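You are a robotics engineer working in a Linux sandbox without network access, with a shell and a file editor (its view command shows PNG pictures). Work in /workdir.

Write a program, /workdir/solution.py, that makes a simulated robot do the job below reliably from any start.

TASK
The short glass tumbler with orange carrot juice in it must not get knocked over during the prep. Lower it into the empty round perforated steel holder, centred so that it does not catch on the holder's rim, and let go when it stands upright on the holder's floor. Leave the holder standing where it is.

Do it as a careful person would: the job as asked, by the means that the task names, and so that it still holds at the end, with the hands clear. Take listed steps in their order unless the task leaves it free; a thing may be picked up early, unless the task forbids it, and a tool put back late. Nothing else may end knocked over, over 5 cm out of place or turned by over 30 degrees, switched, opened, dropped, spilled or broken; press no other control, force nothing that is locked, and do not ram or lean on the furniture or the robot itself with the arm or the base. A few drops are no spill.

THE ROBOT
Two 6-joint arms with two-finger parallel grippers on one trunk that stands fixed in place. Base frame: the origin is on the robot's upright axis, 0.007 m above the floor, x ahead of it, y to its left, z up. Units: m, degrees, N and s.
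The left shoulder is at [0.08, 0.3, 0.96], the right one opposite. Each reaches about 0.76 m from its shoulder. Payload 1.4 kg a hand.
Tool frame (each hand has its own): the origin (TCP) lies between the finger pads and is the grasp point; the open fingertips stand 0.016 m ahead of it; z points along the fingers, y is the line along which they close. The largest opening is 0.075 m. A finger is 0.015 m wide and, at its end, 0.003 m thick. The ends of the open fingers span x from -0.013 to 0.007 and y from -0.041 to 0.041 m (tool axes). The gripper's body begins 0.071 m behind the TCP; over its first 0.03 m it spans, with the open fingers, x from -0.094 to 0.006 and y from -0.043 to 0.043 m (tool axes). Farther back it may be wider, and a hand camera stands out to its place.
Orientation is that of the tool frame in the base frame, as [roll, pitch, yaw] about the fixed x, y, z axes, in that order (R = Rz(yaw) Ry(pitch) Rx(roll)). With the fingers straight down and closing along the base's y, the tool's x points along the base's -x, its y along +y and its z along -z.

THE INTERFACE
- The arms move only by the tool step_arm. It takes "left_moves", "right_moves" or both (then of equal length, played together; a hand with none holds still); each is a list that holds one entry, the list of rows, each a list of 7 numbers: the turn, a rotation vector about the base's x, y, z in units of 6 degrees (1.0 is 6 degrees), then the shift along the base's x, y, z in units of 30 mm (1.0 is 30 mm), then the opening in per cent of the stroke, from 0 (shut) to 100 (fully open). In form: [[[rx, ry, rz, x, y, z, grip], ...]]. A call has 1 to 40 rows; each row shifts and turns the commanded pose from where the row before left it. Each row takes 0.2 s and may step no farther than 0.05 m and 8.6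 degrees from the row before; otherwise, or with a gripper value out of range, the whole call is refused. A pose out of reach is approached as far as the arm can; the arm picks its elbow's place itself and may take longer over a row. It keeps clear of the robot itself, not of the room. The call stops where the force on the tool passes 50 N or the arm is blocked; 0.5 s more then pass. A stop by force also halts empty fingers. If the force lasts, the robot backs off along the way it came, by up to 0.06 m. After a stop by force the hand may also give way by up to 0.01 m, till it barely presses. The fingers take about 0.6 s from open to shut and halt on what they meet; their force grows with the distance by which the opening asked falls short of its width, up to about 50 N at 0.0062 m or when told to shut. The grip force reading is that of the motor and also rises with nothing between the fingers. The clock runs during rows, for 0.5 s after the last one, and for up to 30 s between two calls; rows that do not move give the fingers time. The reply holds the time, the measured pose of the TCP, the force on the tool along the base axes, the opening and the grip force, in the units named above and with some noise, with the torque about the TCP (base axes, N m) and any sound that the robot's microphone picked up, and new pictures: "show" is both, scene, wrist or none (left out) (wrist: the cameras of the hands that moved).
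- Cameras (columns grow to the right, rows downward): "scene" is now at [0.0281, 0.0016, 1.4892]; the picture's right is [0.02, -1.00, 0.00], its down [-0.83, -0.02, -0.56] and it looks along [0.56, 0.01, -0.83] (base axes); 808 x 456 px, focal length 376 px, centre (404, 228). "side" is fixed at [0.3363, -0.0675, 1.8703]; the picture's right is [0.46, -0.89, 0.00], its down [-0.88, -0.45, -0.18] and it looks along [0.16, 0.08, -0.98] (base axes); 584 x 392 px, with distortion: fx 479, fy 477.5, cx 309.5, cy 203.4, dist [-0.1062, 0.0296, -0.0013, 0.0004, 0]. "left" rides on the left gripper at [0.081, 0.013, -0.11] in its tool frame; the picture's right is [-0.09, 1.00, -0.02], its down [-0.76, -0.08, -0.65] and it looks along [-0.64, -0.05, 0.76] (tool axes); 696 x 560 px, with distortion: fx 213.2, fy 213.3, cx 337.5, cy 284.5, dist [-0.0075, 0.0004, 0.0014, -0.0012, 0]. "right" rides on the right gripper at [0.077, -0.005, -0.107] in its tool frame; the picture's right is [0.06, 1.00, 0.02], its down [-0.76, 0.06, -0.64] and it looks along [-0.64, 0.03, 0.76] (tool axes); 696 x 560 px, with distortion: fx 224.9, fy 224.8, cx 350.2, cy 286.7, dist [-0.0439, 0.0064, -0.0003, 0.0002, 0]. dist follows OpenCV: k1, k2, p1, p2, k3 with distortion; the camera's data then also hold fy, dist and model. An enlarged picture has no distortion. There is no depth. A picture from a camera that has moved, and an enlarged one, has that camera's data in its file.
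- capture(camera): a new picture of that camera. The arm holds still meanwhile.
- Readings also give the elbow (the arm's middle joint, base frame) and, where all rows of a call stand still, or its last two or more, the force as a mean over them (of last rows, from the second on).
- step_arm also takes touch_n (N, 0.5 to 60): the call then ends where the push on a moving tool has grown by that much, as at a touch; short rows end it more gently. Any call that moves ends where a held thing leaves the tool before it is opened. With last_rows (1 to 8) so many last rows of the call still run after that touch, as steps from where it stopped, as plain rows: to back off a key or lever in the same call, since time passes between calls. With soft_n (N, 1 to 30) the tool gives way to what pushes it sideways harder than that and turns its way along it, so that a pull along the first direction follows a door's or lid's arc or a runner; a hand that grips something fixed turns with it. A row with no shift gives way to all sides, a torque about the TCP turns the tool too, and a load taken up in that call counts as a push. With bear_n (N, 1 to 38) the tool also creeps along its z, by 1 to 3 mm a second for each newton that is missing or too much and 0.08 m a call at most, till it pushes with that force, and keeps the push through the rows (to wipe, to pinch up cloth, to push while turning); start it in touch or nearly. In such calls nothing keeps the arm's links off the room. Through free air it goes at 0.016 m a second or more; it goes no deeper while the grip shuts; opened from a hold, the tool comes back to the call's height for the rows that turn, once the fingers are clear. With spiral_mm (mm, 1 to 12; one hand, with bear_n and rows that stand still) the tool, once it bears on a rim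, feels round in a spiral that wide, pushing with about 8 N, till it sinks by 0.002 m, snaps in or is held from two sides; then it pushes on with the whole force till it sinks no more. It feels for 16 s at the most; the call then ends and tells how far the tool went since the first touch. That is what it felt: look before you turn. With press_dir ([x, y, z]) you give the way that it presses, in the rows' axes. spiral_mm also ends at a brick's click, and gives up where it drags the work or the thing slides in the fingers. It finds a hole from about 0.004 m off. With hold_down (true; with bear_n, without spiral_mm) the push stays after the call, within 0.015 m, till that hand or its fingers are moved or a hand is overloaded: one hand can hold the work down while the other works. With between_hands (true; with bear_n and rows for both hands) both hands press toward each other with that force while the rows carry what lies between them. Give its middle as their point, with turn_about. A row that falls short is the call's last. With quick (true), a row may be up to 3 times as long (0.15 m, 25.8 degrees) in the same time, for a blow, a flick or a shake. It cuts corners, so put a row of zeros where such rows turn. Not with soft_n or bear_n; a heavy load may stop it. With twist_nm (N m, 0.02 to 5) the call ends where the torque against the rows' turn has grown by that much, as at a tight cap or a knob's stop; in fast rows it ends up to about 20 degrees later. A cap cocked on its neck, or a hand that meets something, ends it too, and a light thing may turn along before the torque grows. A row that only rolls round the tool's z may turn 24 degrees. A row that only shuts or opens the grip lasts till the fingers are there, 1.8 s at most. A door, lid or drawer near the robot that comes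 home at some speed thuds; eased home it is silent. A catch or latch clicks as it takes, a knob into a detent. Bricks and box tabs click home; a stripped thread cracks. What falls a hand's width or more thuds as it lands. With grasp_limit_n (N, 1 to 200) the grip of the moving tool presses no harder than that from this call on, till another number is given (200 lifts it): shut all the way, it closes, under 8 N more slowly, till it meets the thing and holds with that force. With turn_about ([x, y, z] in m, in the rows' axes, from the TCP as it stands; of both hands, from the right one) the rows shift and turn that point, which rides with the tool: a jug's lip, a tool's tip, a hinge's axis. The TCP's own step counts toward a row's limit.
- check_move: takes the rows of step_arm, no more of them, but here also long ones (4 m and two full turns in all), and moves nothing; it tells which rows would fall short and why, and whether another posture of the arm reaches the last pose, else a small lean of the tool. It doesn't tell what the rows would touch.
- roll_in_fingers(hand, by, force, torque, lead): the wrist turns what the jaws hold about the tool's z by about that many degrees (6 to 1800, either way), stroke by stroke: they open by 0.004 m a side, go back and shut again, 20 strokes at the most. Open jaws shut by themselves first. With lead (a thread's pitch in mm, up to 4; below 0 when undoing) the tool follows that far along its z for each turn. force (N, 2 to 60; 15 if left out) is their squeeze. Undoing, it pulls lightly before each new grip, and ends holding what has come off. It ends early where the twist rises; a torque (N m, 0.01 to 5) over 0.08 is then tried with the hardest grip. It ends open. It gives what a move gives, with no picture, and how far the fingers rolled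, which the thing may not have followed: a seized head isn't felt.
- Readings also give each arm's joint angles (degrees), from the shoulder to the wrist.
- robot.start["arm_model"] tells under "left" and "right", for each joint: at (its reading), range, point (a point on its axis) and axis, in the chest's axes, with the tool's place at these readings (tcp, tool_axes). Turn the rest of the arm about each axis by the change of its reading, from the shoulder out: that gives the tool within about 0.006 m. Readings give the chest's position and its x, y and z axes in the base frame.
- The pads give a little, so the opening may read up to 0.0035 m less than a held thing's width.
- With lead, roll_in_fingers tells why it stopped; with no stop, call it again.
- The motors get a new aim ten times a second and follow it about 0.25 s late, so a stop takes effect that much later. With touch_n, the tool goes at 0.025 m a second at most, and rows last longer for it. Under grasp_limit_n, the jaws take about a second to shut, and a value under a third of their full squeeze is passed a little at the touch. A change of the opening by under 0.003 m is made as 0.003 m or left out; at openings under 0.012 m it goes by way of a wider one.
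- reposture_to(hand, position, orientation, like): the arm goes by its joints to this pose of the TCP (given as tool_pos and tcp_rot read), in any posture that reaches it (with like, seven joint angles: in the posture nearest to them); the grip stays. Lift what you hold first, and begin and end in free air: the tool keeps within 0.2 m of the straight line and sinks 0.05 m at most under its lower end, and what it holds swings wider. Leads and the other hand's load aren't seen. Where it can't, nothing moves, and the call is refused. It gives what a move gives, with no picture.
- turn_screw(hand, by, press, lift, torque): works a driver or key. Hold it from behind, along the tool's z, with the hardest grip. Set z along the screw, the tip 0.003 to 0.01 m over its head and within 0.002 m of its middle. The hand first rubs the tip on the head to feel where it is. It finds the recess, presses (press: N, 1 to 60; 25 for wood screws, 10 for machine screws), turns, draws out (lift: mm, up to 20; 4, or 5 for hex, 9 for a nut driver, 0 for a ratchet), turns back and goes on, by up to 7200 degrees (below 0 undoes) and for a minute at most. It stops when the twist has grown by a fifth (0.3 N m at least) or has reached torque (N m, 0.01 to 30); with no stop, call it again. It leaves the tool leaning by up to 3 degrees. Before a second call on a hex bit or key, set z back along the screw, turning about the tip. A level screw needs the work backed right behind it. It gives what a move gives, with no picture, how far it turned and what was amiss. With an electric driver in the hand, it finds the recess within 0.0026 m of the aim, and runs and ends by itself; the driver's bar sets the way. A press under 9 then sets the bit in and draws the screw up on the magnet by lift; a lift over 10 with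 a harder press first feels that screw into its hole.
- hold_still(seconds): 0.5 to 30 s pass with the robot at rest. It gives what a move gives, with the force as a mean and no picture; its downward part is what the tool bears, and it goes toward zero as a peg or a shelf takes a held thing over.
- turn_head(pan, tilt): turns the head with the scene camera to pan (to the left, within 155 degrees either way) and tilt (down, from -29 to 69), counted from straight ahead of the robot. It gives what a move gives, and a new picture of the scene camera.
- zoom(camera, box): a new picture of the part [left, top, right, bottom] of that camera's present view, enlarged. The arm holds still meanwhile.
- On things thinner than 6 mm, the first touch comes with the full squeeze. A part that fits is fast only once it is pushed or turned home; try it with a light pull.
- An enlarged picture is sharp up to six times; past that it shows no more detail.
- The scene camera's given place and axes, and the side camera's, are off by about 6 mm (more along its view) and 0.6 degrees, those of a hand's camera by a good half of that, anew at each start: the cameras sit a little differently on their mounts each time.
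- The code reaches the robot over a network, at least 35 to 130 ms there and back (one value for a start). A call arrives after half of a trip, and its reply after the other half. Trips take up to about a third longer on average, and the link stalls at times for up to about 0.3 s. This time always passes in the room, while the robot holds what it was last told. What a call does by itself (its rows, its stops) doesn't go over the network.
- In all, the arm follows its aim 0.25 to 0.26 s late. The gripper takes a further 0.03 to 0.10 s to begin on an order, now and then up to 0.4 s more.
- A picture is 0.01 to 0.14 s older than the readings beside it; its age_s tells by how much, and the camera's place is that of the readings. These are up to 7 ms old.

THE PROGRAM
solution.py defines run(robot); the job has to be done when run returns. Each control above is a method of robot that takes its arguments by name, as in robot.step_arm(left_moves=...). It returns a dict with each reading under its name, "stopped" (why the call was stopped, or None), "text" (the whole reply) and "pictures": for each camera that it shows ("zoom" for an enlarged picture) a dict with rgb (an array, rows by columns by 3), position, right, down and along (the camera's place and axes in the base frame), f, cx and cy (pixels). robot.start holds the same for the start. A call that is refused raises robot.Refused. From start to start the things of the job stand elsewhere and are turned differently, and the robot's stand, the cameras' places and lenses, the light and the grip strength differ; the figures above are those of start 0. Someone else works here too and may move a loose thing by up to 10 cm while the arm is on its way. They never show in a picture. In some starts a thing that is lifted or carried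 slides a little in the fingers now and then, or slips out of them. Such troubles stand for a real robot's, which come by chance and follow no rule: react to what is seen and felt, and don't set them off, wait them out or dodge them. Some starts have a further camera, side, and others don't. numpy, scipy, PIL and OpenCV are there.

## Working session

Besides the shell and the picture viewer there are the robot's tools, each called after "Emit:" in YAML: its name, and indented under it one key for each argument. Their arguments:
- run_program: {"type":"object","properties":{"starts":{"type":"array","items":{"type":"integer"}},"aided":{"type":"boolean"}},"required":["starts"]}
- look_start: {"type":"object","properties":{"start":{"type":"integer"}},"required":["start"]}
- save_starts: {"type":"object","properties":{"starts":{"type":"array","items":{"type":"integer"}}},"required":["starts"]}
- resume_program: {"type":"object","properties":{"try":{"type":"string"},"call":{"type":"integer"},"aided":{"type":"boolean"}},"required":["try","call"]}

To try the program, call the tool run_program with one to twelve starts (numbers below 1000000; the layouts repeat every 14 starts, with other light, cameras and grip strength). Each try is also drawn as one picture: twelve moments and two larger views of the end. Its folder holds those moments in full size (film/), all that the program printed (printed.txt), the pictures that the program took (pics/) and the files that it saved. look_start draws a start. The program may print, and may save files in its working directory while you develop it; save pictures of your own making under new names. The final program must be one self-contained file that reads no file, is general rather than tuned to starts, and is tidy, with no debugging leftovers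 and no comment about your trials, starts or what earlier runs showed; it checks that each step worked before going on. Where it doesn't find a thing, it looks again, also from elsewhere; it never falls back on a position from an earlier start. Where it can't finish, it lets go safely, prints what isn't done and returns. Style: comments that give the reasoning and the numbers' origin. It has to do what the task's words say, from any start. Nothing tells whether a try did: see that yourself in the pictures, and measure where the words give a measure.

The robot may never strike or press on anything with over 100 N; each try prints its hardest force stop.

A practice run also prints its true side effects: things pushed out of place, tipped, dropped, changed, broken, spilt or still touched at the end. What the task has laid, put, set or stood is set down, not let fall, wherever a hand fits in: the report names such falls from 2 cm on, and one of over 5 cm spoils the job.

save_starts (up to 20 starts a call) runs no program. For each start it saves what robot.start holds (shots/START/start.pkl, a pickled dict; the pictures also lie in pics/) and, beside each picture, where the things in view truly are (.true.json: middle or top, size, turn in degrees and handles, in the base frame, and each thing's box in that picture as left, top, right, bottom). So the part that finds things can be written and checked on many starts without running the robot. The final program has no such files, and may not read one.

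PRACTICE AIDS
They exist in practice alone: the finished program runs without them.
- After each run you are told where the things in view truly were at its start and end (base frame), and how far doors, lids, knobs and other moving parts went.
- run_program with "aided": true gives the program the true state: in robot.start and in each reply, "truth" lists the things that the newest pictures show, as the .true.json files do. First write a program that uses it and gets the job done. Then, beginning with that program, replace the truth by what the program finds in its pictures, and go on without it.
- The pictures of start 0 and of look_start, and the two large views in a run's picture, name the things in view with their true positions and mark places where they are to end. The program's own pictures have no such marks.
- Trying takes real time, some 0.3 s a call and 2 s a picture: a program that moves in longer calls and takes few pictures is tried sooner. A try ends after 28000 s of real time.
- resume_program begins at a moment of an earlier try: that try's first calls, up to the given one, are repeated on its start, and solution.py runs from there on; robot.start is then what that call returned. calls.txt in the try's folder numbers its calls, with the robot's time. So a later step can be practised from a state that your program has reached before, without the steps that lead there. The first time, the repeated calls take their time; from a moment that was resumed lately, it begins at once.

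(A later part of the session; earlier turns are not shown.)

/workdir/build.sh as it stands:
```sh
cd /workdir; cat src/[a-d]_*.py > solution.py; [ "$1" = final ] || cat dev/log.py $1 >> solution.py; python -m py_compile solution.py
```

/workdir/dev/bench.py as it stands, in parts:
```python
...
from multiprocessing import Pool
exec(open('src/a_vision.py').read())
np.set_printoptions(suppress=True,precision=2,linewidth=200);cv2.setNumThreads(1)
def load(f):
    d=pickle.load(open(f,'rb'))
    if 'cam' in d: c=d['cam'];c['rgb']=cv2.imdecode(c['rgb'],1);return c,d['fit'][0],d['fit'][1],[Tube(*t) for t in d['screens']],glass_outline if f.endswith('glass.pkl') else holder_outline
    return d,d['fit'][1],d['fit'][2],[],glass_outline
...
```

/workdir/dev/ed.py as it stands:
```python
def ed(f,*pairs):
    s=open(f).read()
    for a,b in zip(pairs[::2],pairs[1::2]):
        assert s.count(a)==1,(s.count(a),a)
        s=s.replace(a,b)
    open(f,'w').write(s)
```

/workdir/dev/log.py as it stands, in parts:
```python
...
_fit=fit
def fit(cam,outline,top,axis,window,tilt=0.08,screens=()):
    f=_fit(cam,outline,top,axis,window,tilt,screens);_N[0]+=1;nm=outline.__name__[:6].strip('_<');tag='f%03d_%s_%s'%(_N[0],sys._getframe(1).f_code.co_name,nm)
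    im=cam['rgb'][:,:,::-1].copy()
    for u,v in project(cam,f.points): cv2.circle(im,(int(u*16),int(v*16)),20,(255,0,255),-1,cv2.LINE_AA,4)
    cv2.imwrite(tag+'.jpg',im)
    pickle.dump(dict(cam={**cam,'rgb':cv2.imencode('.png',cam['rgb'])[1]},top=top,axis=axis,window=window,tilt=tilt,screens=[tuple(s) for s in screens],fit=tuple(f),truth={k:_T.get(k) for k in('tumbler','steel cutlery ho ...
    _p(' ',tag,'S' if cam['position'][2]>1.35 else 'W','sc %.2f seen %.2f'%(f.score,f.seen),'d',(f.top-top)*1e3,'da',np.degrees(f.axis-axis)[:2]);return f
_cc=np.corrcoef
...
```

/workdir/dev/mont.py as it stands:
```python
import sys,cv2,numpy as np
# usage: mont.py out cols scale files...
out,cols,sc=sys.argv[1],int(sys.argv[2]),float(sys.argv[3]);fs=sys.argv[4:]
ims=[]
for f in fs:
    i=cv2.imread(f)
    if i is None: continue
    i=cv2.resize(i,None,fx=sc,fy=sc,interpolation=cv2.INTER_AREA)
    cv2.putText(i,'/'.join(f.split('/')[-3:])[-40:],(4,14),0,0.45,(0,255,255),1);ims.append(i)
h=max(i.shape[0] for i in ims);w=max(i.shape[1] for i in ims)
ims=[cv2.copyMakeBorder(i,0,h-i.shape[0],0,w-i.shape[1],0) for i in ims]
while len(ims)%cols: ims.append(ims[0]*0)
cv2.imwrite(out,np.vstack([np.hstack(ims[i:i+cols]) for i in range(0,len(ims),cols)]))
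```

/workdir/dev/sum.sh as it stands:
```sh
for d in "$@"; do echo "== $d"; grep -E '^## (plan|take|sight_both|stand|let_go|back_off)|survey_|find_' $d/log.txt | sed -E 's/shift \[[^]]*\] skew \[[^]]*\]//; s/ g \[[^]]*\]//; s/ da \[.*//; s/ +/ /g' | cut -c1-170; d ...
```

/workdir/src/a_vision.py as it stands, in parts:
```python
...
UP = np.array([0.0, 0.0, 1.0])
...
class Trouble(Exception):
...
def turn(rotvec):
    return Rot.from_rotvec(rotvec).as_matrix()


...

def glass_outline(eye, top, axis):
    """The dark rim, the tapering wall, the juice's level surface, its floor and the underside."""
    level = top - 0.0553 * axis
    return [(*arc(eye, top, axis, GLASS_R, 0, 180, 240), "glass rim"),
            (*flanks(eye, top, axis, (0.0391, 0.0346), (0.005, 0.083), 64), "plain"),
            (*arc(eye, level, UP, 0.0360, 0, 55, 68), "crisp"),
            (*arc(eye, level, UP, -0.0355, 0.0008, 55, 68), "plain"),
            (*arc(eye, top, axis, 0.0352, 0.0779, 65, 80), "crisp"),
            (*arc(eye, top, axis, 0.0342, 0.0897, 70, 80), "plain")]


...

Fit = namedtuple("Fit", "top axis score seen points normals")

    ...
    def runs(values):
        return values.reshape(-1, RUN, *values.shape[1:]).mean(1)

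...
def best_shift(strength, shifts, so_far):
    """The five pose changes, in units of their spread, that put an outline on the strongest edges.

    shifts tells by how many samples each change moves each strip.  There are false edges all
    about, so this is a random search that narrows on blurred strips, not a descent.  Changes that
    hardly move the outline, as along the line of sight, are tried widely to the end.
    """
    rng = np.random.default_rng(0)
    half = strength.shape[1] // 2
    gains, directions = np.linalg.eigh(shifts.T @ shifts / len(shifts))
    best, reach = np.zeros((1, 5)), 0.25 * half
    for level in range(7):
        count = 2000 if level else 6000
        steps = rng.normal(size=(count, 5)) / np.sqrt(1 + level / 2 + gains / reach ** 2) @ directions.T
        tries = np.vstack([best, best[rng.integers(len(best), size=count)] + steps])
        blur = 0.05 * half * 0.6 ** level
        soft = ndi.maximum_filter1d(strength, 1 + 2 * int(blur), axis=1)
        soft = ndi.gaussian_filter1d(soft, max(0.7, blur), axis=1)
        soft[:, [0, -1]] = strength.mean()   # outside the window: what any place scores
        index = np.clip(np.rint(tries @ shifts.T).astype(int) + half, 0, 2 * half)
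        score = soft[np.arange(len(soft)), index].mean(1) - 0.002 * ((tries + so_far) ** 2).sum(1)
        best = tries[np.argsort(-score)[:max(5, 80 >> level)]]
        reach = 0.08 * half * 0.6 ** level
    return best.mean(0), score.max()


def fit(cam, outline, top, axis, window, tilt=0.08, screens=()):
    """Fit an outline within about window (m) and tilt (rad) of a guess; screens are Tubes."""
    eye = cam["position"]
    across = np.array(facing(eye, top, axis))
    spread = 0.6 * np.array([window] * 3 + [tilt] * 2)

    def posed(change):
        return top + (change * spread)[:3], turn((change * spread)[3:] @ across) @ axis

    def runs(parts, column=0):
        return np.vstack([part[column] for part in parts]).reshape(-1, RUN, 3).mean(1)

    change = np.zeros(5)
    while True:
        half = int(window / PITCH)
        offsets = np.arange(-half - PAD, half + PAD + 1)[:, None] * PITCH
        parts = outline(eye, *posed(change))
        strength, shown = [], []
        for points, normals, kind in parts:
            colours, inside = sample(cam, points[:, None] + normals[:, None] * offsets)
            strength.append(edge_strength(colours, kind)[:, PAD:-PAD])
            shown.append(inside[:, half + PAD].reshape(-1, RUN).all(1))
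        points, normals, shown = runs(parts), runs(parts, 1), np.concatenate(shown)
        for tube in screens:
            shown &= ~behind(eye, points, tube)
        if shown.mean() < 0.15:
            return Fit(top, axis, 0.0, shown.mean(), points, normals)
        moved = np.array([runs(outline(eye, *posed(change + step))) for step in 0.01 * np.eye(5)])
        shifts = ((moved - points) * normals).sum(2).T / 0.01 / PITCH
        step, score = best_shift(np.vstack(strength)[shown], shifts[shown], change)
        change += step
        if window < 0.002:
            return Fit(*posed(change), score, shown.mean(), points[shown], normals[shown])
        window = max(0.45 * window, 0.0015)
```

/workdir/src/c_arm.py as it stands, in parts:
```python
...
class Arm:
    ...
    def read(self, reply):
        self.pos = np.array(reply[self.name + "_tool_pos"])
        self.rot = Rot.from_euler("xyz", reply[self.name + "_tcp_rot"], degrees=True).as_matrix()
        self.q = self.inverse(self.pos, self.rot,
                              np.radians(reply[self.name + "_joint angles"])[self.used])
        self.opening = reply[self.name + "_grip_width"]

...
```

```bash
cd /workdir && grep -B22 -A4 'back_off' runs/013_start23/log.txt | cut -c1-210; grep -n -i -B3 -A2 'left the tool' runs/013_start23/calls.txt | cut -c1-250; head -3 runs/013_start23/calls.txt | cut -c1-200
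```

```text
  f017_find_glass S sc 0.82 seen 1.00 d [-11.7   2.1  12.7] da [-0.4 -0.3]
## survey  False  | T g-h [   5. -131.   -7.] tilt 0 g [0.614, -0.024, 0.955] h [0.609, 0.107]
## plan left None glass [ 621.3  -21.9 1013.7] holder [ 620.1  108.8 1025.4]   | T g-h [   5. -131.   -7.] tilt 0 g [0.614, -0.024, 0.955] h [0.609, 0.107]
mv l - [ 298  163 1161] tilt 40 miss [-2.2 -0.2  3.1] w 29.4 t 82
mv l - [ 408   78 1133] tilt 32 miss [ 1.1 -1.3 -5.4] w 29.4 t 84
mv l - [ 521   -9 1102] tilt 48 miss [0.2 0.1 1.9] w 29.4 t 86
  f018_follow_glass S sc 0.77 seen 0.86 d [ 2.3 -0.2 -2.1] da [-0.3 -0.1]
  f019_sight_glass_glass W sc 0.82 seen 1.00 d [ -7.8  -3.9 -11.9] da [-0.1 -0.3]
## sight_glass shift [ 8.   4.5 11.9] skew [-0.3  0.1]   | T g-h [   5. -131.   -7.] tilt 0 g [0.614, -0.024, 0.955] h [0.609, 0.107]
mv l - [ 595  -51 1063] tilt 57 miss [-2.5  0.9 -0. ] w 29.4 t 89
  f020_sight_glass_glass W sc 0.69 seen 0.68 d [ 3.9  2.8 -0.4] da [ 0.1 -0.6]
## sight_glass shift [ 4.   2.1 12.5] skew [-0.9 -0. ]   | T g-h [   5. -131.   -7.] tilt 0 g [0.614, -0.024, 0.955] h [0.609, 0.107]
mv l - [ 596  -51 1043] tilt 55 miss [ 1.4 -0.1  2.6] w 29.4 t 91
  f021_sight_glass_glass W sc 0.69 seen 0.76 d [0.8 3.1 0.2] da [-0.2 -0.1]
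## sight_glass shift [ 3.3 -0.9 12.5] skew [-1.   0.1]   | T g-h [   5. -131.   -7.] tilt 0 g [0.614, -0.024, 0.955] h [0.609, 0.107]
mv l - [ 596  -51 1018] tilt 54 miss [ 0.5 -1.3 -1.3] w 29.4 t 94
  f022_sight_glass_glass W sc 0.78 seen 0.97 d [ 0.  -0.1  0.2] da [0.4 0.3]
## sight_glass shift [ 3.4 -0.7 12.1] skew [-0.7 -0.2]   | T g-h [   5. -131.   -7.] tilt 0 g [0.614, -0.024, 0.955] h [0.609, 0.107]
mv l T0.41 [ 597  -52 1040] tilt 55 miss [ 0.4  0.4 -2.7] w 4.8 t 98
  f023_sight_held_glass W sc 0.71 seen 0.97 d [-3.5 -0.1  1.9] da [1.  1.3]
## take shift [ 3.4 -0.7 12.1] skew [-0.7 -0.2] depth 12.9 lat 36.5 est g-h [  -0.6 -132.2   16.9] tilt 1.5   | T g-h [   3. -133.   14.] tilt 2 g [0.612, -0.026, 0.976] h [0.609, 0.107]
mv l L0.44 [ 590  -49 1089] tilt 60 miss [ 6.7 -1.  38.2] w 0.0 t 100
## back_off shift [ 3.4 -0.7 12.1] skew [-0.7 -0.2]   | T g-h [ -14. -199.   -7.] tilt 0 g [0.595, -0.092, 0.955] h [0.609, 0.107]
mv l - [ 290  150 1161] tilt 40 miss [-1.2 -1.8  3.8] w 0.0 t 104
mv l - [ 298  437 1161] tilt 40 miss [-2.6 -0.1 -3.9] w 0.0 t 109
  f024_find_holder S sc 0.82 seen 1.00 d [ 0.6  0.  -0.5] da [-1.1 -0.2]
  find_ perforated 0.88
1 2.0 s step_arm
2 5.2 s step_arm
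3 7.8 s step_arm
```

```bash
cd /workdir && sh dev/sum.sh runs/013_* | grep -v -E 'find_|survey_' | sed -E 's/sight_both/sb/; s/ True//; s/ h \[.*//' | cut -c1-130
```

```text
== runs/013_start15
## plan left None glass [467.9 -89. 996.5] holder [ 452.7 92. 1011.3] | T g-h [ 18. -182. -7.] tilt 0
## take depth 14.9 lat -37.1 est g-h [ 21.9 -177.5 14.2] tilt 1.5 | T g-h [ 20. -177. 13.] tilt 1
## sb depth 15.5 lat -36.4 est g-h [ 2.2 -2.9 122.6] tilt 0.7 | T g-h [ 2. -3. 123.] tilt 1
## sb depth 15.2 lat -36.7 est g-h [ 0.4 0.5 104.4] tilt 0.3 | T g-h [ 0. 1. 105.] tilt 1
## sb depth 17.7 lat -34.7 est g-h [-1.2 0.8 73.1] tilt 0.9 | T g-h [-1. 1. 73.] tilt 1
## sb depth 10.9 lat -40.2 est g-h [ 2.6 -1.8 44.5] tilt 2.6 | T g-h [ 0. 0. 48.] tilt 0
## sb depth 10.9 lat -40.2 est g-h [ 1.1 -5. 25.8] tilt 0.2 | T g-h [ 0. -4. 29.] tilt 3
## sb depth 10.9 lat -40.2 est g-h [ 0.9 -8.6 9.4] tilt 0.9 | T g-h [-1. -8. 14.] tilt 3
## sb depth 10.9 lat -40.2 est g-h [ -0.5 -10.7 -0.3] tilt 0.1 | T g-h [ -2. -10. 5.] tilt 3
## stand depth 10.9 lat -40.2 est g-h [ 1.2 -9.7 -7.5] tilt 0.2 | T g-h [ 0. -9. -1.] tilt 4
## let_go | T g-h [ 0. -9. -3.] tilt 0
== runs/013_start18
## plan left None glass [ 535.3 -20.9 1014.5] holder [ 529.6 149.8 1025.7] | T g-h [ 10. -172. -7.] tilt 0
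## take depth 14.4 lat -36.8 est g-h [ 11.9 -170.1 22.2] tilt 4.5 | T g-h [ 15. -171. 17.] tilt 5
## sb depth 12.9 lat -38.1 est g-h [ -3.7 -2.7 114.5] tilt 1.7 | T g-h [ -4. -4. 116.] tilt 2
## sb depth 12.7 lat -36.7 est g-h [ -0.9 1.3 119.5] tilt 2.2 | T g-h [ -1. 0. 121.] tilt 3
## sb depth 14.4 lat -37.1 est g-h [ 1.8 0.8 95.9] tilt 0.4 | T g-h [ 2. 0. 97.] tilt 0
## sb depth 14.7 lat -37.0 est g-h [-0.2 0.6 75.4] tilt 0.5 | T g-h [ 0. 0. 76.] tilt 0
## sb depth 14.7 lat -37.0 est g-h [-0.9 -3.4 47.7] tilt 0.3 | T g-h [-1. -4. 49.] tilt 1
## sb depth 14.7 lat -37.0 est g-h [ 0.8 -3.6 26.4] tilt 0.5 | T g-h [ 1. -4. 27.] tilt 0
## sb depth 14.7 lat -37.0 est g-h [-0.2 -6.3 9.7] tilt 0.2 | T g-h [ 0. -7. 10.] tilt 0
## sb depth 14.7 lat -37.0 est g-h [ 0.5 -8.6 0.7] tilt 0.6 | T g-h [ 1. -9. 1.] tilt 1
## stand depth 14.7 lat -37.0 est g-h [ 1. -4.9 -5.4] tilt 0.2 | T g-h [ 1. -7. -3.] tilt 1
## let_go | T g-h [ 1. -8. -3.] tilt 0
== runs/013_start19
## plan left None glass [ 470.3 -53.5 1006.4] holder [ 489.8 238.1 1021.7] | T g-h [ -19. -293. -7.] tilt 0
## take depth 13.7 lat -37.9 est g-h [ -17.1 -291.4 7.5] tilt 3.5 | T g-h [ -14. -292. 9.] tilt 2
## sb depth 14.3 lat -37.2 est g-h [ 5.7 4.9 123.7] tilt 6.3 | T g-h [ 6. 5. 126.] tilt 7
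## sb depth 13.9 lat -37.4 est g-h [ 0.6 0.6 111.5] tilt 0.7 | T g-h [ 1. 1. 113.] tilt 1
## sb depth 12.9 lat -37.5 est g-h [ -1.1 0.2 103.2] tilt 0.6 | T g-h [ -1. 0. 106.] tilt 1
## sb depth 12.6 lat -37.9 est g-h [-0.9 0.8 75.7] tilt 0.3 | T g-h [-1. 1. 77.] tilt 1
## sb depth 12.8 lat -38.3 est g-h [ 0.9 -1.5 49.4] tilt 0.5 | T g-h [ 1. -2. 51.] tilt 1
## sb depth 12.8 lat -38.3 est g-h [ 1.2 -5.6 25.7] tilt 0.9 | T g-h [ 4. -6. 26.] tilt 4
## sb depth 12.8 lat -38.3 est g-h [ 2.3 -5.4 9.5] tilt 0.6 | T g-h [ 6. -6. 11.] tilt 4
## sb depth 12.8 lat -38.3 est g-h [ 0.7 -4.8 -0.8] tilt 0.2 | T g-h [ 4. -5. 0.] tilt 4
## stand depth 12.8 lat -38.3 est g-h [ 2.9 -5.4 -1.9] tilt 0.6 | T g-h [ 7. -5. 0.] tilt 5
## let_go | T g-h [ 7. -5. -3.] tilt 0
== runs/013_start20
## plan right [ 546. -48. 1024.4] glass [ 652.6 -224.4 1024.4] holder [ 610.9 68.5 1034.1] | T g-h [ 45. -296. -7.] tilt 0
## take depth 20.8 lat 36.5 est g-h [ 39.4 -295.1 16.9] tilt 2.9 | T g-h [ 43. -299. 12.] tilt 3
## stand depth 19.4 lat 37.5 est g-h [ -64.3 -117.1 -7.1] tilt 0.1 | T g-h [ -63. -118. -6.] tilt 1
## let_go | T g-h [ -64. -119. -7.] tilt 0
## plan left None glass [ 544.4 -49.6 1022. ] holder [ 610.7 68.5 1034.3] | T g-h [ -64. -119. -7.] tilt 0
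## take depth 10.6 lat 35.2 est g-h [ -70.1 -117.4 20.2] tilt 1.0 | T g-h [ -68. -119. 17.] tilt 0
## sb depth 8.9 lat 37.5 est g-h [ -3.6 2.2 116.4] tilt 9.0 | T g-h [ -5. 1. 120.] tilt 10
## sb depth 8.5 lat 37.7 est g-h [ -4.3 5.6 104.1] tilt 4.8 | T g-h [ -6. 5. 107.] tilt 8
## sb depth 11.2 lat 35.9 est g-h [-2.9 -0. 77.4] tilt 4.0 | T g-h [-1. 0. 78.] tilt 6
## sb depth 11.2 lat 35.9 est g-h [ 2.7 -0.5 48.1] tilt 1.1 | T g-h [ 5. -1. 48.] tilt 3
## sb depth 11.2 lat 35.9 est g-h [ 7.2 4.3 23.9] tilt 0.7 | T g-h [ 9. 4. 24.] tilt 1
## sb depth 11.2 lat 35.9 est g-h [4.7 4.9 9.9] tilt 0.2 | T g-h [ 9. 4. 10.] tilt 2
## sb depth 11.2 lat 35.9 est g-h [8.1 4.4 1.4] tilt 0.3 | T g-h [10. 4. 0.] tilt 2
## stand depth 11.2 lat 35.9 est g-h [ 6.4 4.7 -2.1] tilt 0.6 | T g-h [10. 5. -1.] tilt 3
## let_go | T g-h [ 6. 4. -3.] tilt 0
== runs/013_start22
## plan left None glass [ 419.9 -80.4 1011.2] holder [ 534.9 215.8 1031.7] | T g-h [-119. -300. -7.] tilt 0
## take depth 14.1 lat -38.6 est g-h [-115.4 -295.1 2.6] tilt 3.6 | T g-h [-119. -297. 10.] tilt 3
## sb depth 14.4 lat -37.4 est g-h [ -6.7 2.8 124.9] tilt 5.4 | T g-h [ -7. 3. 128.] tilt 6
## sb depth 12.8 lat -37.0 est g-h [ -2. 0.3 114.8] tilt 4.3 | T g-h [ -3. 1. 118.] tilt 4
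## sb depth 13.5 lat -37.4 est g-h [ -2.1 1.1 106.8] tilt 2.0 | T g-h [ -3. 2. 110.] tilt 3
## sb depth 15.0 lat -37.6 est g-h [-0.8 0.6 73.2] tilt 0.5 | T g-h [-1. 1. 75.] tilt 1
## sb depth 14.7 lat -37.3 est g-h [ 0.4 -2.4 47.6] tilt 0.7 | T g-h [ 0. -3. 49.] tilt 1
## sb depth 14.7 lat -37.3 est g-h [ 2. -5. 26.3] tilt 0.1 | T g-h [ 2. -5. 28.] tilt 1
## sb depth 14.7 lat -37.3 est g-h [ 2.8 -5.8 10.8] tilt 0.2 | T g-h [ 3. -6. 11.] tilt 1
## sb depth 14.7 lat -37.3 est g-h [ 1.1 -5.1 -1.1] tilt 0.2 | T g-h [ 1. -6. 0.] tilt 1
## stand depth 14.7 lat -37.3 est g-h [ 2.4 -6.1 -4.8] tilt 0.5 | T g-h [ 3. -7. -2.] tilt 1
## let_go | T g-h [ 3. -8. -3.] tilt 0
== runs/013_start23
## plan right [ 618. -24. 1013.8] glass [ 634.3 -106.1 1013.8] holder [ 619.6 108.4 1025.7] | T g-h [ 19. -216. -7.] tilt 0
## take depth 20.3 lat 37.4 est g-h [ 15.8 -217.6 14.8] tilt 5.0 | T g-h [ 25. -217. 8.] tilt 3
## stand depth 19.1 lat 36.2 est g-h [ 1.2 -131.6 -4.2] tilt 3.1 | T g-h [ 5. -131. -5.] tilt 3
## let_go | T g-h [ 5. -131. -7.] tilt 0
## plan left None glass [ 621.3 -21.9 1013.7] holder [ 620.1 108.8 1025.4] | T g-h [ 5. -131. -7.] tilt 0
## take depth 12.9 lat 36.5 est g-h [ -0.6 -132.2 16.9] tilt 1.5 | T g-h [ 3. -133. 14.] tilt 2
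## back_off | T g-h [ -14. -199. -7.] tilt 0
## plan left None glass [ 603.7 -89.3 1011.9] holder [ 620.7 108.8 1024.9] | T g-h [ -14. -199. -7.] tilt 0
## take depth 11.4 lat -37.0 est g-h [ -14.4 -199.1 25.3] tilt 2.9 | T g-h [ -11. -201. 21.] tilt 3
## sb depth 15.9 lat -36.7 est g-h [ 1.9 -3.2 123.3] tilt 3.3 | T g-h [ 2. -2. 123.] tilt 2
## sb depth 12.9 lat -36.7 est g-h [ 0.7 1. 112.9] tilt 2.3 | T g-h [ -1. 1. 116.] tilt 1
## sb depth 11.0 lat -37.0 est g-h [ 1.2 2.3 100.8] tilt 2.2 | T g-h [ 0. 3. 104.] tilt 0
## sb depth 12.0 lat -37.2 est g-h [ 0.4 0.9 73. ] tilt 2.3 | T g-h [-1. 1. 75.] tilt 2
## sb depth 12.0 lat -37.2 est g-h [ 0.9 -5.5 48.6] tilt 0.0 | T g-h [ 1. -5. 51.] tilt 0
## sb depth 12.0 lat -37.2 est g-h [ 1.6 -8.3 24.9] tilt 0.4 | T g-h [ 2. -8. 27.] tilt 0
## sb depth 12.0 lat -37.2 est g-h [ 2.1 -10.4 12.3] tilt 0.2 | T g-h [ 2. -11. 15.] tilt 1
## sb depth 12.0 lat -37.2 est g-h [ 0.6 -11.1 -3.7] tilt 0.7 | T g-h [ 1. -11. -2.] tilt 0
## stand depth 12.0 lat -37.2 est g-h [-0. -9.8 -6.3] tilt 0.4 | T g-h [ 1. -9. -3.] tilt 1
## let_go | T g-h [ 2. -10. -3.] tilt 0
== runs/013_start24
## plan right [570. 0. 998.6] glass [ 612.3 -193.1 998.6] holder [ 622.4 128. 1009.7] | T g-h [ -4. -324. -7.] tilt 0
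## take depth 17.1 lat 38.5 est g-h [ -7.4 -321.5 13.4] tilt 4.8 | T g-h [ -4. -327. 11.] tilt 3
## stand depth 19.2 lat 37.3 est g-h [ -52.3 -128.5 -8.8] tilt 0.2 | T g-h [ -49. -128. -7.] tilt 0
## let_go | T g-h [ -50. -129. -7.] tilt 0
## plan left None glass [567.7 -0.4 997.8] holder [ 623. 128.2 1009. ] | T g-h [ -50. -129. -7.] tilt 0
## take depth 9.9 lat -38.7 est g-h [ -54.5 -128.3 20.6] tilt 2.2 | T g-h [ -49. -127. 16.] tilt 2
## sb depth 8.6 lat -38.1 est g-h [ -0.8 4.7 114.3] tilt 10.2 | T g-h [ -2. 5. 117.] tilt 11
## sb depth 7.8 lat -40.4 est g-h [ -4.8 3.6 110. ] tilt 8.5 | T g-h [ -7. 3. 113.] tilt 10
## sb depth 6.2 lat -43.0 est g-h [ -6.2 1.1 102.3] tilt 7.4 | T g-h [ -9. 1. 107.] tilt 9
## sb depth 7.5 lat -40.9 est g-h [ 1.7 -0.4 72.1] tilt 0.9 | T g-h [-1. -1. 76.] tilt 5
## sb depth 7.5 lat -40.9 est g-h [-2.8 -2.7 45.9] tilt 0.5 | T g-h [-4. -3. 50.] tilt 4
## sb depth 7.5 lat -40.9 est g-h [ 1. -8.9 26.6] tilt 1.4 | T g-h [ 1. -10. 31.] tilt 4
## sb depth 7.5 lat -40.9 est g-h [ 2.3 -11. 6.6] tilt 1.6 | T g-h [ 4. -12. 12.] tilt 6
## sb depth 7.5 lat -40.9 est g-h [ -0.3 -10.5 0.8] tilt 0.4 | T g-h [ 2. -12. 6.] tilt 7
## stand depth 7.5 lat -40.9 est g-h [-1.2 -8.4 -7.7] tilt 0.8 | T g-h [ 2. -10. 0.] tilt 7
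## let_go | T g-h [ 1. -6. -3.] tilt 0
== runs/013_start26
## plan left None glass [ 566.8 8.3 1015. ] holder [ 565.2 128.1 1029. ] | T g-h [ 2. -120. -7.] tilt 0
## take depth 14.3 lat 36.0 est g-h [ -2.5 -122.1 17.1] tilt 2.2 | T g-h [ -3. -123. 16.] tilt 3
## sb depth 10.1 lat 36.9 est g-h [ -0.7 -1.4 118. ] tilt 6.5 | T g-h [ -1. -2. 121.] tilt 7
## sb depth 10.2 lat 36.8 est g-h [ -4. 4.1 111.4] tilt 4.8 | T g-h [ -4. 4. 113.] tilt 5
## sb depth 10.5 lat 36.4 est g-h [ -1.9 1.8 102.1] tilt 3.7 | T g-h [ -2. 2. 104.] tilt 4
## sb depth 11.0 lat 36.5 est g-h [-1. 0.4 74.4] tilt 0.2 | T g-h [-1. 0. 76.] tilt 1
## sb depth 8.5 lat 37.5 est g-h [ 2.3 -0.5 44.3] tilt 2.1 | T g-h [ 1. -1. 48.] tilt 0
## sb depth 8.5 lat 37.5 est g-h [ 3.8 3.1 26. ] tilt 0.4 | T g-h [ 1. 3. 29.] tilt 2
## sb depth 8.5 lat 37.5 est g-h [ 4.5 3.4 11.2] tilt 0.3 | T g-h [ 2. 3. 14.] tilt 2
## sb depth 8.5 lat 37.5 est g-h [ 3.2 4.4 -0.3] tilt 0.7 | T g-h [1. 4. 3.] tilt 2
## stand depth 8.5 lat 37.5 est g-h [ 3.7 3.5 -6.3] tilt 0.3 | T g-h [ 2. 3. -1.] tilt 2
## let_go | T g-h [ 6. 6. -3.] tilt 0
```

View /workdir/runs/013_start23/film.png

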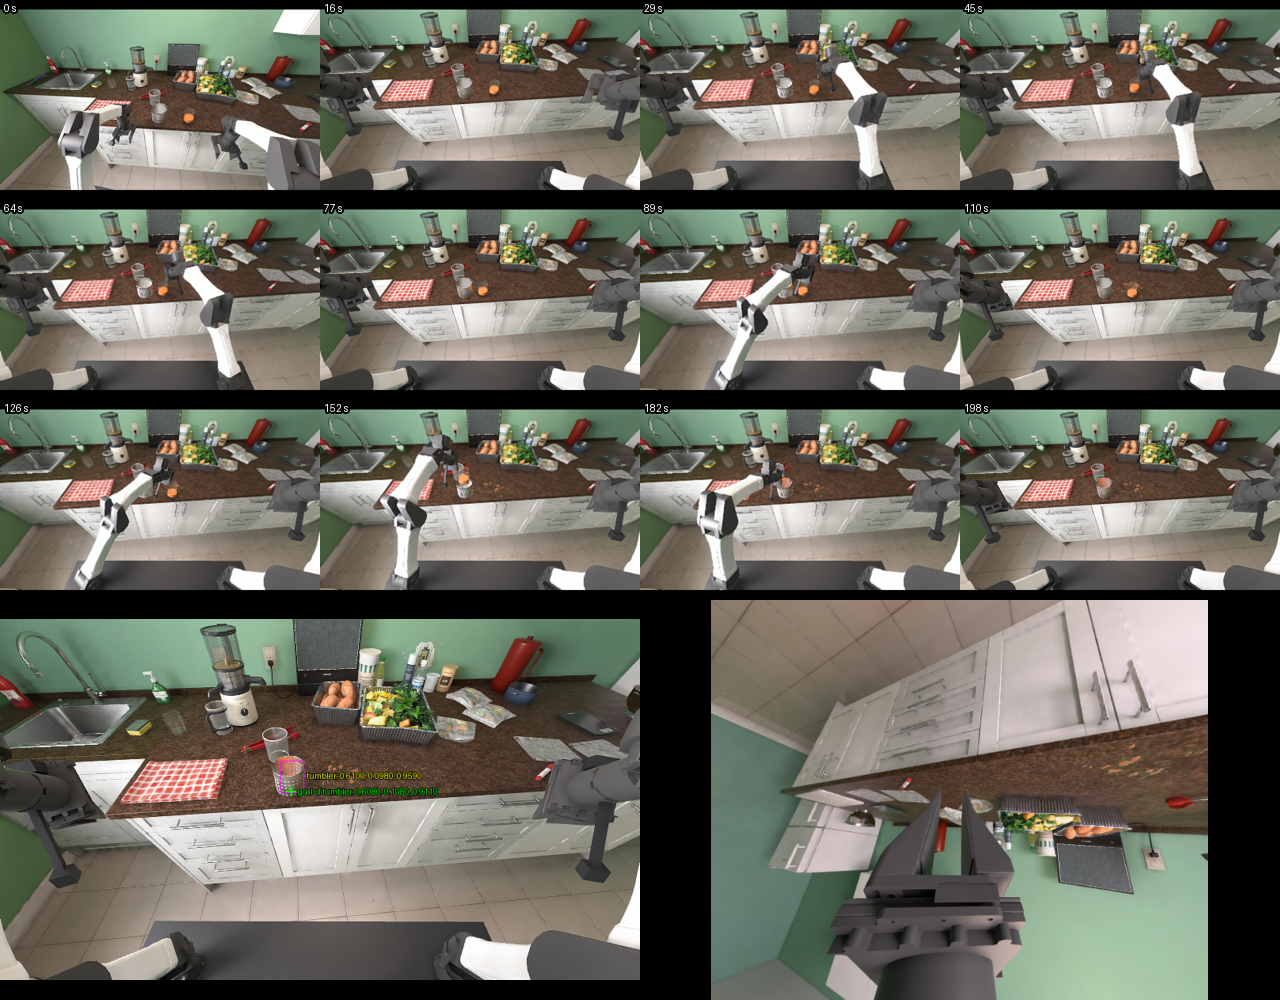

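```bash
cd /workdir && grep -E 'sight_held|sight_both' runs/013_start24/log.txt | tail -34 | head -20 | cut -c1-150;  python dev/mont.py my/m.png 3 0.8 $(ls runs/013_start24/f*held*.jpg | sed -n '3p;6p') $(ls runs/013_start24/f*sight_glass*.jpg | sed -n '2p') $(ls runs/013_start15/f*held*.jpg | sed -n '4p;5p') $(ls runs/013_start15/f*sight_glass*.jpg | sed -n '3p')
```

```text
  f012_sight_held_glass W sc 0.72 seen 1.00 d [-3.4 -3.2  2. ] da [-1.9 -1. ]
  f022_sight_held_glass W sc 0.74 seen 1.00 d [ 3.2 -1.9 -5.4] da [ 0.1 -2.6]
  f024_sight_held_glass W sc 0.69 seen 1.00 d [ 1.9  0.2 -1.1] da [ 0.9 -0.2]
  f025_sight_both_glass S sc 0.67 seen 0.95 d [ 9.1  5.9 -9.2] da [-1.3  0.6]
  f026_sight_both_holder W sc 0.97 seen 0.60 d [-4.1 -3.7  4. ] da [-1.2  0.4]
## sight_both shift [ 1.7 -1.4  1.9] skew [-2.6 -2. ] depth 8.6 lat -38.1 est g-h [ -0.8   4.7 114.3] tilt 10.2 True  | T g-h [ -2.   5. 117.] tilt 11
  f028_sight_held_glass W sc 0.67 seen 1.00 d [ 2.8 -3.1 -1.6] da [ 1.  -2.1]
  f029_sight_both_glass S sc 0.70 seen 0.94 d [ 0.1  6.1 -0.5] da [-1.4  1.7]
  f030_sight_both_holder W sc 0.93 seen 0.62 d [-0.3 -2.7 -0.1] da [-2.4  1.3]
## sight_both shift [0.7 3.5 2.3] skew [-3.5 -2.7] depth 7.8 lat -40.4 est g-h [ -4.8   3.6 110. ] tilt 8.5 True  | T g-h [ -7.   3. 113.] tilt 10 g [
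  f032_sight_held_glass W sc 0.65 seen 1.00 d [ 3.4 -3.7 -2.3] da [ 0.3 -1.6]
  f033_sight_both_glass S sc 0.69 seen 0.98 d [-1.9  3.9  0.2] da [-1.2  1.9]
  f034_sight_both_holder W sc 0.88 seen 0.65 d [0.2 2.2 0.9] da [-2.5  2. ]
## sight_both shift [-2.2  6.1  3.1] skew [-4.9 -3.1] depth 6.2 lat -43.0 est g-h [ -6.2   1.1 102.3] tilt 7.4 True  | T g-h [ -9.   1. 107.] tilt 9 g
  f036_sight_held_glass W sc 0.61 seen 0.81 d [1. 2. 1.] da [ 2.6 -0.4]
  f037_sight_both_glass S sc 0.63 seen 0.92 d [ 3.5 -2.5 -2.1] da [-1.1  0.7]
  f038_sight_both_holder W sc 0.84 seen 0.72 d [-6.   5.3  4.2] da [-3.   3.5]
## sight_both shift [2.3 2.3 1.8] skew [-4.3 -2.8] depth 7.5 lat -40.9 est g-h [ 1.7 -0.4 72.1] tilt 0.9 True  | T g-h [-1. -1. 76.] tilt 5 g [0.614, 
  f040_sight_held_glass W sc 0.56 seen 0.62 d [-7.3  3.   4.4] da [-5.6  5.2]
  f041_sight_both_glass S sc 0.65 seen 0.61 d [-12.9   2.6   5.7] da [-1.4  2.2]
```

View /workdir/my/m.png

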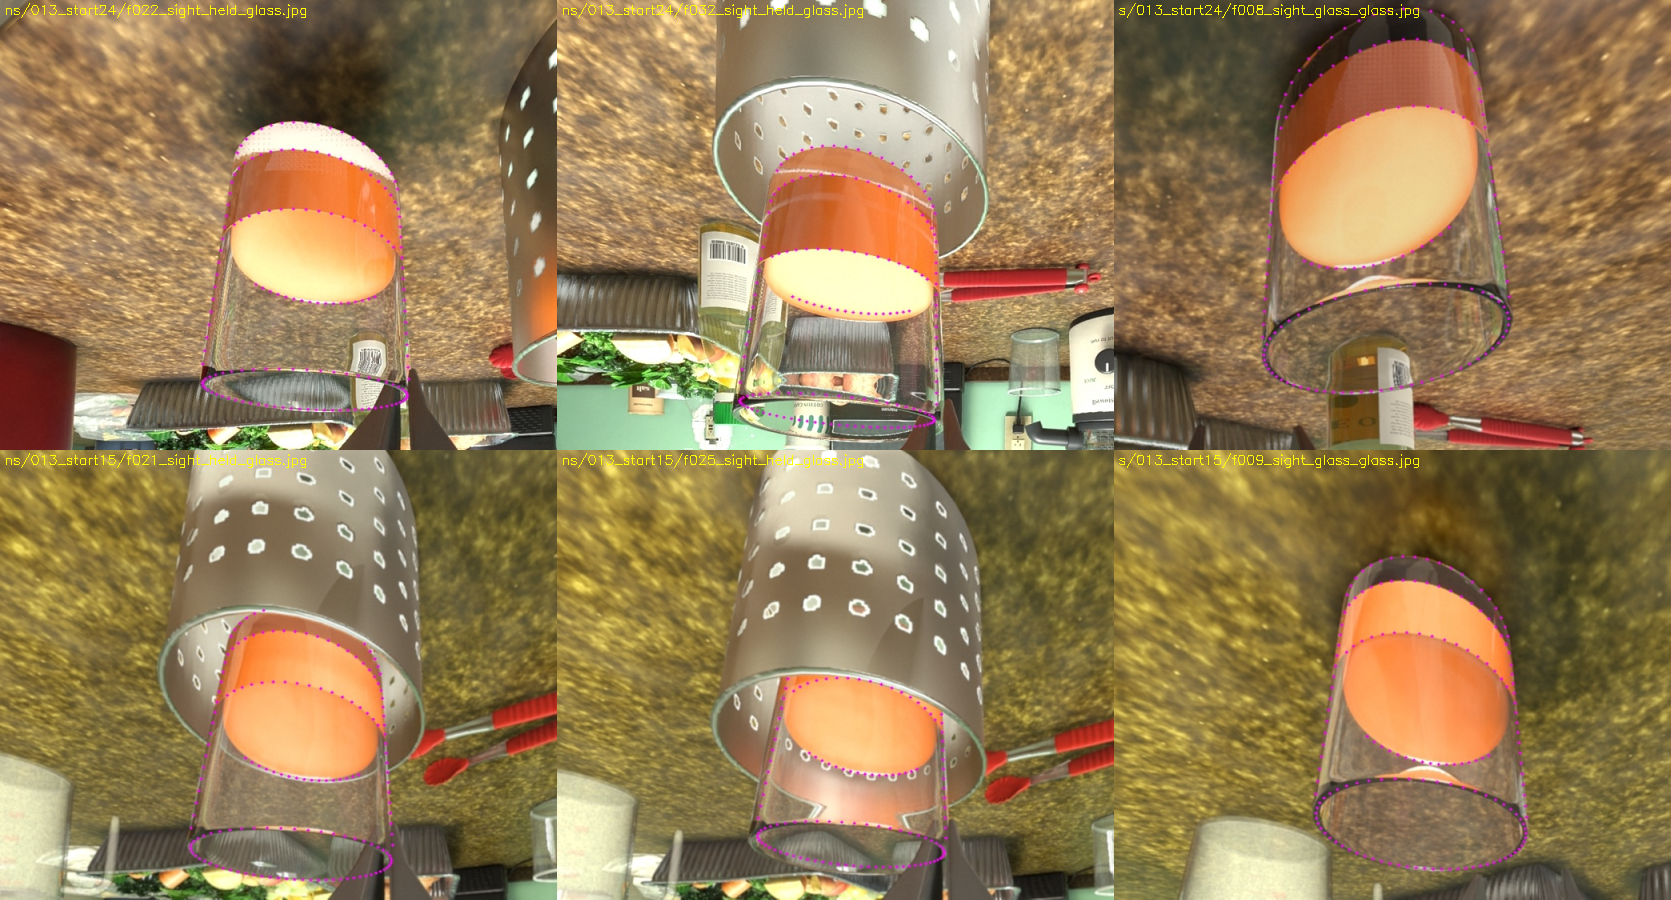

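```bash
cd /workdir && cp src/a_vision.py dev/a_vision_v3.py && python - <<'E'
exec(open('dev/ed.py').read())
ed('src/a_vision.py',
"def glass_outline(eye, top, axis):","def glass_outline(eye, top, axis, up=None):",
"    level = top - 0.0553 * axis\n","    level, up = top - 0.0553 * axis, axis if up is None else up\n",
"level, UP, 0.0360","level, up, 0.0360","level, UP, -0.0355, 0.0008","level, up, -0.0355, 0.001",
'"top axis score seen points normals")','"score seen points normals top axis up", defaults=[UP])',
"The five pose changes","The pose changes",
"np.zeros((1, 5)), 0.25","np.zeros((1, len(gains))), 0.25",
"        steps = rng.normal(size=(count, 5)) / np.sqrt(1 + level / 2 + gains / reach ** 2) @ directions.T\n",
"        steps = rng.normal(size=(count, len(gains))) / np.sqrt(1 + level / 2 + gains / reach ** 2)\n",
"size=count)] + steps])","size=count)] + steps @ directions.T])",
'''tilt=0.08, screens=()):
    """Fit an outline within about window (m) and tilt (rad) of a guess; screens are Tubes."""''',
'''tilt, screens=(), slope=0.0):
    """Fit an outline within about window (m) and tilt (rad) of a guess; screens are Tubes.

    A held glass need not be upright, so its juice gets a vertical of its own, within slope (rad).
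    """''',
"[tilt] * 2)","[tilt] * 2 + [slope] * (2 if slope else 0))",
"""        return top + (change * spread)[:3], turn((change * spread)[3:] @ across) @ axis
""","""        spins = (change * spread)[3:].reshape(-1, 2) @ across
        return top + (change * spread)[:3], *(turn(spin) @ v for spin, v in zip(spins, (axis, UP)))
""",
"change = np.zeros(5)","change = np.zeros(len(spread))",
"Fit(top, axis, 0.0, shown.mean(), points, normals)","Fit(0.0, shown.mean(), points, normals, top, axis)",
"""        moved = np.array([runs(outline(eye, *posed(change + step))) for step in 0.01 * np.eye(5)])
""","""        moved = [runs(outline(eye, *posed(change + step))) for step in 0.01 * np.eye(len(change))]
""",
"Fit(*posed(change), score, shown.mean(), points[shown], normals[shown])","Fit(score, shown.mean(), points[shown], normals[shown], *posed(change))")
ed('dev/log.py',"tilt=0.08,screens=()):","tilt,screens=(),slope=0.):","window,tilt,screens);","window,tilt,screens,slope);","fit=tuple(f),","fit=(f.top,f.axis,f.score,f.seen,f.up),",
"np.degrees(f.axis-axis)[:2]);","np.degrees(f.axis-axis)[:2],'up %s'%np.degrees(f.up)[:2] if slope else '');")
E
cat > dev/t_held.py <<'E'
import sys;A=sys.argv[1:];exec(open('dev/bench.py').read().split("if __name__")[0])
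np.set_printoptions(precision=1,sign=' ',floatmode='fixed')
def go(d):
    out=[];prev=None
    for f in sorted(glob.glob(d+'/f*sight_[hg]*_glass.pkl')):
        c,o,a,sc,ol=load(f);M=np.array([c['right'],c['down'],c['along']]);D=pickle.load(open(f,'rb'))
        if 'held' not in f: prev=None;continue
        if prev is None: prev=M@(D['top']-c['position']),M@D['axis'];first=True
        F=fit(c,ol,c['position']+M.T@prev[0],M.T@prev[1],0.012,TILT,sc,0.05)
        if F.seen<0.5: continue
        now=M@(F.top-c['position']),M@F.axis
        if first: ref=now;first=False
        out.append('%s sc %.2f seen %.2f d %s da %s up %s'%(f[5:21],F.score,F.seen,M.T@(now[0]-ref[0])*1e3,np.degrees(M.T@(now[1]-ref[1]))[:2],np.degrees(F.up)[:2])+' tilt %.1f T %s'%(np.degrees(np.arccos(F.up@F.axis)),D['truth']['tumbler']['tilt']))
        if F.seen>0.7: prev=now
    return out
TILT=float(A[0])
with Pool(2) as P:
    for o in P.map(go,A[1:]): print('\n'.join(o))
E
python dev/t_held.py 0.06 runs/013_start{24,15,19,20,26,22} runs/012_start{7,12}
```

```text
013_start24/f011 sc 0.76 seen 1.00 d [ 0.0  0.0  0.0] da [ 0.0  0.0] up [ 0.1  0.2] tilt 4.1 T 3
013_start24/f012 sc 0.71 seen 1.00 d [-1.2 -1.2  0.8] da [-0.8 -0.2] up [ 0.3 -0.6] tilt 1.4 T 2
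013_start24/f022 sc 0.73 seen 1.00 d [ 0.0  0.0  0.0] da [ 0.0  0.0] up [ 0.5  0.2] tilt 2.5 T 2
013_start24/f024 sc 0.76 seen 1.00 d [-2.0  1.9  0.5] da [-0.9  0.5] up [-1.6  0.1] tilt 9.6 T 11
013_start24/f028 sc 0.73 seen 1.00 d [ 1.1  0.0 -0.7] da [ 0.4 -0.7] up [-1.8  0.2] tilt 7.5 T 10
013_start24/f032 sc 0.74 seen 1.00 d [ 2.4 -0.8 -1.3] da [ 1.1 -1.1] up [-1.8  1.0] tilt 6.5 T 9
013_start24/f036 sc 0.70 seen 0.82 d [-2.6  2.0  0.6] da [-1.2 -0.2] up [-2.8  3.0] tilt 4.5 T 5
013_start24/f040 sc 0.57 seen 0.60 d [-1.1  1.4  0.6] da [-1.9  0.4] up [-0.5  1.9] tilt 6.4 T 4
013_start15/f011 sc 0.75 seen 1.00 d [ 0.0  0.0  0.0] da [ 0.0  0.0] up [ 0.0 -0.3] tilt 1.3 T 1
013_start15/f013 sc 0.65 seen 1.00 d [-0.9  2.3  0.9] da [-0.4  0.7] up [-0.6 -1.0] tilt 1.6 T 1
013_start15/f017 sc 0.68 seen 1.00 d [-3.2  2.9  1.9] da [-1.9  0.4] up [ 0.9 -0.4] tilt 1.3 T 1
013_start15/f021 sc 0.67 seen 0.95 d [-0.7  0.0 -0.8] da [-1.0 -1.1] up [ 0.8 -0.7] tilt nan T 1
013_start15/f025 sc 0.55 seen 0.73 d [-3.0  2.6  0.9] da [-1.4 -0.7] up [ 0.6 -3.2] tilt 1.7 T 0
013_start15/f029 sc 0.55 seen 0.55 d [-2.0  2.0  0.1] da [-1.5 -1.0] up [ 0.8 -0.2] tilt 3.5 T 3
013_start19/f011 sc 0.67 seen 1.00 d [ 0.0  0.0  0.0] da [ 0.0  0.0] up [ 0.1  0.1] tilt 3.3 T 2
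013_start19/f013 sc 0.64 seen 1.00 d [ 0.8 -1.5 -2.2] da [-3.6 -2.3] up [ 1.4  1.2] tilt 5.6 T 7
013_start19/f017 sc 0.66 seen 1.00 d [-1.9  0.5 -1.0] da [-5.4 -1.1] up [ 0.6 -0.0] tilt 0.8 T 1
013_start19/f021 sc 0.67 seen 1.00 d [-2.6  0.9 -0.5] da [-5.8 -1.1] up [ 0.6  0.1] tilt 0.4 T 1
013_start19/f025 sc 0.67 seen 0.96 d [ 0.4 -0.1 -2.4] da [-4.2 -1.4] up [ 1.1 -0.2] tilt nan T 1
013_start19/f029 sc 0.55 seen 0.74 d [-2.6  1.3 -0.9] da [-5.2 -0.9] up [ 1.3 -0.6] tilt 2.6 T 1
013_start19/f033 sc 0.63 seen 0.55 d [-0.6  0.1 -4.0] da [-7.0 -1.0] up [-1.8  0.5] tilt 1.2 T 4
013_start20/f011 sc 0.72 seen 1.00 d [ 0.0  0.0  0.0] da [ 0.0  0.0] up [-0.0 -0.0] tilt 2.9 T 3
013_start20/f012 sc 0.69 seen 1.00 d [ 0.1  0.5  0.5] da [ 0.7  1.0] up [-0.9 -0.9] tilt 3.1 T 2
013_start20/f022 sc 0.67 seen 1.00 d [ 0.0  0.0  0.0] da [ 0.0  0.0] up [-0.2 -0.3] tilt 0.6 T 0
013_start20/f024 sc 0.67 seen 1.00 d [ 1.1  1.2 -0.8] da [ 0.6  1.9] up [-1.2  0.6] tilt 9.2 T 10
013_start20/f028 sc 0.65 seen 1.00 d [ 1.1  1.2 -0.9] da [ 0.7  2.2] up [-1.7  1.0] tilt 7.6 T 8
013_start20/f032 sc 0.64 seen 0.89 d [ 1.5  0.4 -1.3] da [ 0.9  1.7] up [-0.7  0.5] tilt 5.6 T 6
013_start20/f036 sc 0.60 seen 0.60 d [ 8.3 -3.5 -3.1] da [ 5.1 -0.2] up [-2.2  0.3] tilt 3.7 T 3
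013_start26/f011 sc 0.69 seen 1.00 d [ 0.0  0.0  0.0] da [ 0.0  0.0] up [-0.4  0.3] tilt 2.4 T 3
013_start26/f013 sc 0.70 seen 1.00 d [ 2.5  0.0 -4.9] da [-0.9  1.7] up [-0.2  0.6] tilt 6.5 T 7
013_start26/f017 sc 0.71 seen 1.00 d [ 2.1 -0.0 -4.9] da [-0.9  1.5] up [ 0.4 -0.0] tilt 5.0 T 5
013_start26/f021 sc 0.71 seen 1.00 d [ 2.1  0.1 -4.9] da [-1.0  1.7] up [ 0.2 -0.3] tilt 4.4 T 4
013_start26/f025 sc 0.74 seen 0.98 d [ 1.2  0.2 -4.7] da [-1.2  1.8] up [ 0.5 -0.2] tilt 1.6 T 1
013_start26/f029 sc 0.59 seen 0.73 d [ 2.8  0.0 -6.3] da [ 0.2  1.7] up [ 0.7 -1.9] tilt 2.2 T 0
013_start26/f033 sc 0.57 seen 0.55 d [ 2.3  0.2 -5.8] da [ 0.1  1.7] up [-0.3  0.6] tilt 1.4 T 2
013_start22/f011 sc 0.75 seen 1.00 d [ 0.0  0.0  0.0] da [ 0.0  0.0] up [-0.2  0.1] tilt 2.5 T 3
013_start22/f013 sc 0.68 seen 1.00 d [ 0.2 -0.4 -0.5] da [-0.3 -0.5] up [-1.2  1.1] tilt 5.2 T 6
013_start22/f017 sc 0.62 seen 1.00 d [-0.4 -0.1 -0.3] da [-0.1 -0.3] up [-0.1 -0.1] tilt 4.1 T 4
013_start22/f021 sc 0.65 seen 1.00 d [ 1.8 -1.0 -1.5] da [ 0.6 -0.9] up [ 0.4 -0.4] tilt 1.9 T 3
013_start22/f025 sc 0.65 seen 0.94 d [-0.0 -0.6 -0.4] da [-0.5 -0.9] up [-0.7  0.1] tilt nan T 1
013_start22/f029 sc 0.52 seen 0.73 d [ 0.4 -0.6 -1.0] da [ 0.0 -1.0] up [ 1.5 -0.2] tilt nan T 1
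013_start22/f033 sc 0.51 seen 0.55 d [10.2 -5.4 -6.0] da [ 2.8 -1.8] up [-2.2  0.5] tilt 5.0 T 1
012_start7/f011_ sc 0.66 seen 1.00 d [ 0.0  0.0  0.0] da [ 0.0  0.0] up [ 1.6 -0.0] tilt 2.6 T 1
012_start7/f013_ sc 0.66 seen 1.00 d [ 0.6 -0.2 -0.5] da [ 0.1 -0.0] up [-0.1 -0.4] tilt 3.9 T 5
012_start7/f017_ sc 0.63 seen 1.00 d [ 0.3  0.0 -0.4] da [-0.3  0.6] up [-2.3 -4.8] tilt 6.0 T 7
012_start7/f021_ sc 0.62 seen 1.00 d [ 0.4  0.2 -0.4] da [-0.1  0.8] up [-3.6 -4.3] tilt 2.6 T 3
012_start7/f025_ sc 0.66 seen 0.92 d [ 0.4 -0.7 -0.7] da [-0.2 -0.3] up [-1.7 -2.3] tilt 3.2 T 3
012_start7/f029_ sc 0.51 seen 0.61 d [ 2.5  3.2 -2.5] da [ 0.9  1.9] up [-1.6  2.7] tilt 3.1 T 2
012_start12/f012 sc 0.70 seen 1.00 d [ 0.0  0.0  0.0] da [ 0.0  0.0] up [ 0.8 -0.6] tilt 2.5 T 2
012_start12/f014 sc 0.77 seen 1.00 d [ 2.6 -1.5 -0.8] da [ 2.3 -1.2] up [ 0.5 -0.6] tilt 1.7 T 4
012_start12/f018 sc 0.68 seen 1.00 d [ 2.7 -1.2 -1.5] da [ 1.2 -0.4] up [-2.3  1.3] tilt 1.1 T 3
012_start12/f022 sc 0.71 seen 1.00 d [ 0.1  0.0 -0.4] da [ 0.1  0.3] up [ 0.4  0.0] tilt 3.2 T 3
012_start12/f026 sc 0.71 seen 1.00 d [ 2.7 -1.3 -1.6] da [ 1.2 -0.3] up [-2.8  1.3] tilt nan T 3
012_start12/f030 sc 0.72 seen 1.00 d [ 2.8 -2.1 -1.8] da [ 1.2 -1.1] up [-0.1  0.2] tilt 0.8 T 2
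012_start12/f034 sc 0.70 seen 0.93 d [-0.1 -1.1 -0.7] da [-0.3 -0.5] up [-0.2 -0.4] tilt 1.0 T 0
012_start12/f038 sc 0.60 seen 0.72 d [-0.1 -1.1 -1.5] da [-1.5 -0.1] up [-0.7 -0.4] tilt 1.6 T 0
012_start12/f042 sc 0.48 seen 0.51 d [-1.9  0.2  1.2] da [-1.6  1.4] up [ 4.4 -1.4] tilt 6.5 T 0/workdir/dev/t_held.py:13: RuntimeWarning: invalid value encountered in arccos
  out.append('%s sc %.2f seen %.2f d %s da %s up %s'%(f[5:21],F.score,F.seen,M.T@(now[0]-ref[0])*1e3,np.degrees(M.T@(now[1]-ref[1]))[:2],np.degrees(F.up)[:2])+' tilt %.1f T %s'%(np.degrees(np.arccos(F.up@F.axis)),D['truth']['tumbler']['tilt']))
/workdir/dev/t_held.py:13: RuntimeWarning: invalid value encountered in arccos
  out.append('%s sc %.2f seen %.2f d %s da %s up %s'%(f[5:21],F.score,F.seen,M.T@(now[0]-ref[0])*1e3,np.degrees(M.T@(now[1]-ref[1]))[:2],np.degrees(F.up)[:2])+' tilt %.1f T %s'%(np.degrees(np.arccos(F.up@F.axis)),D['truth']['tumbler']['tilt']))
```

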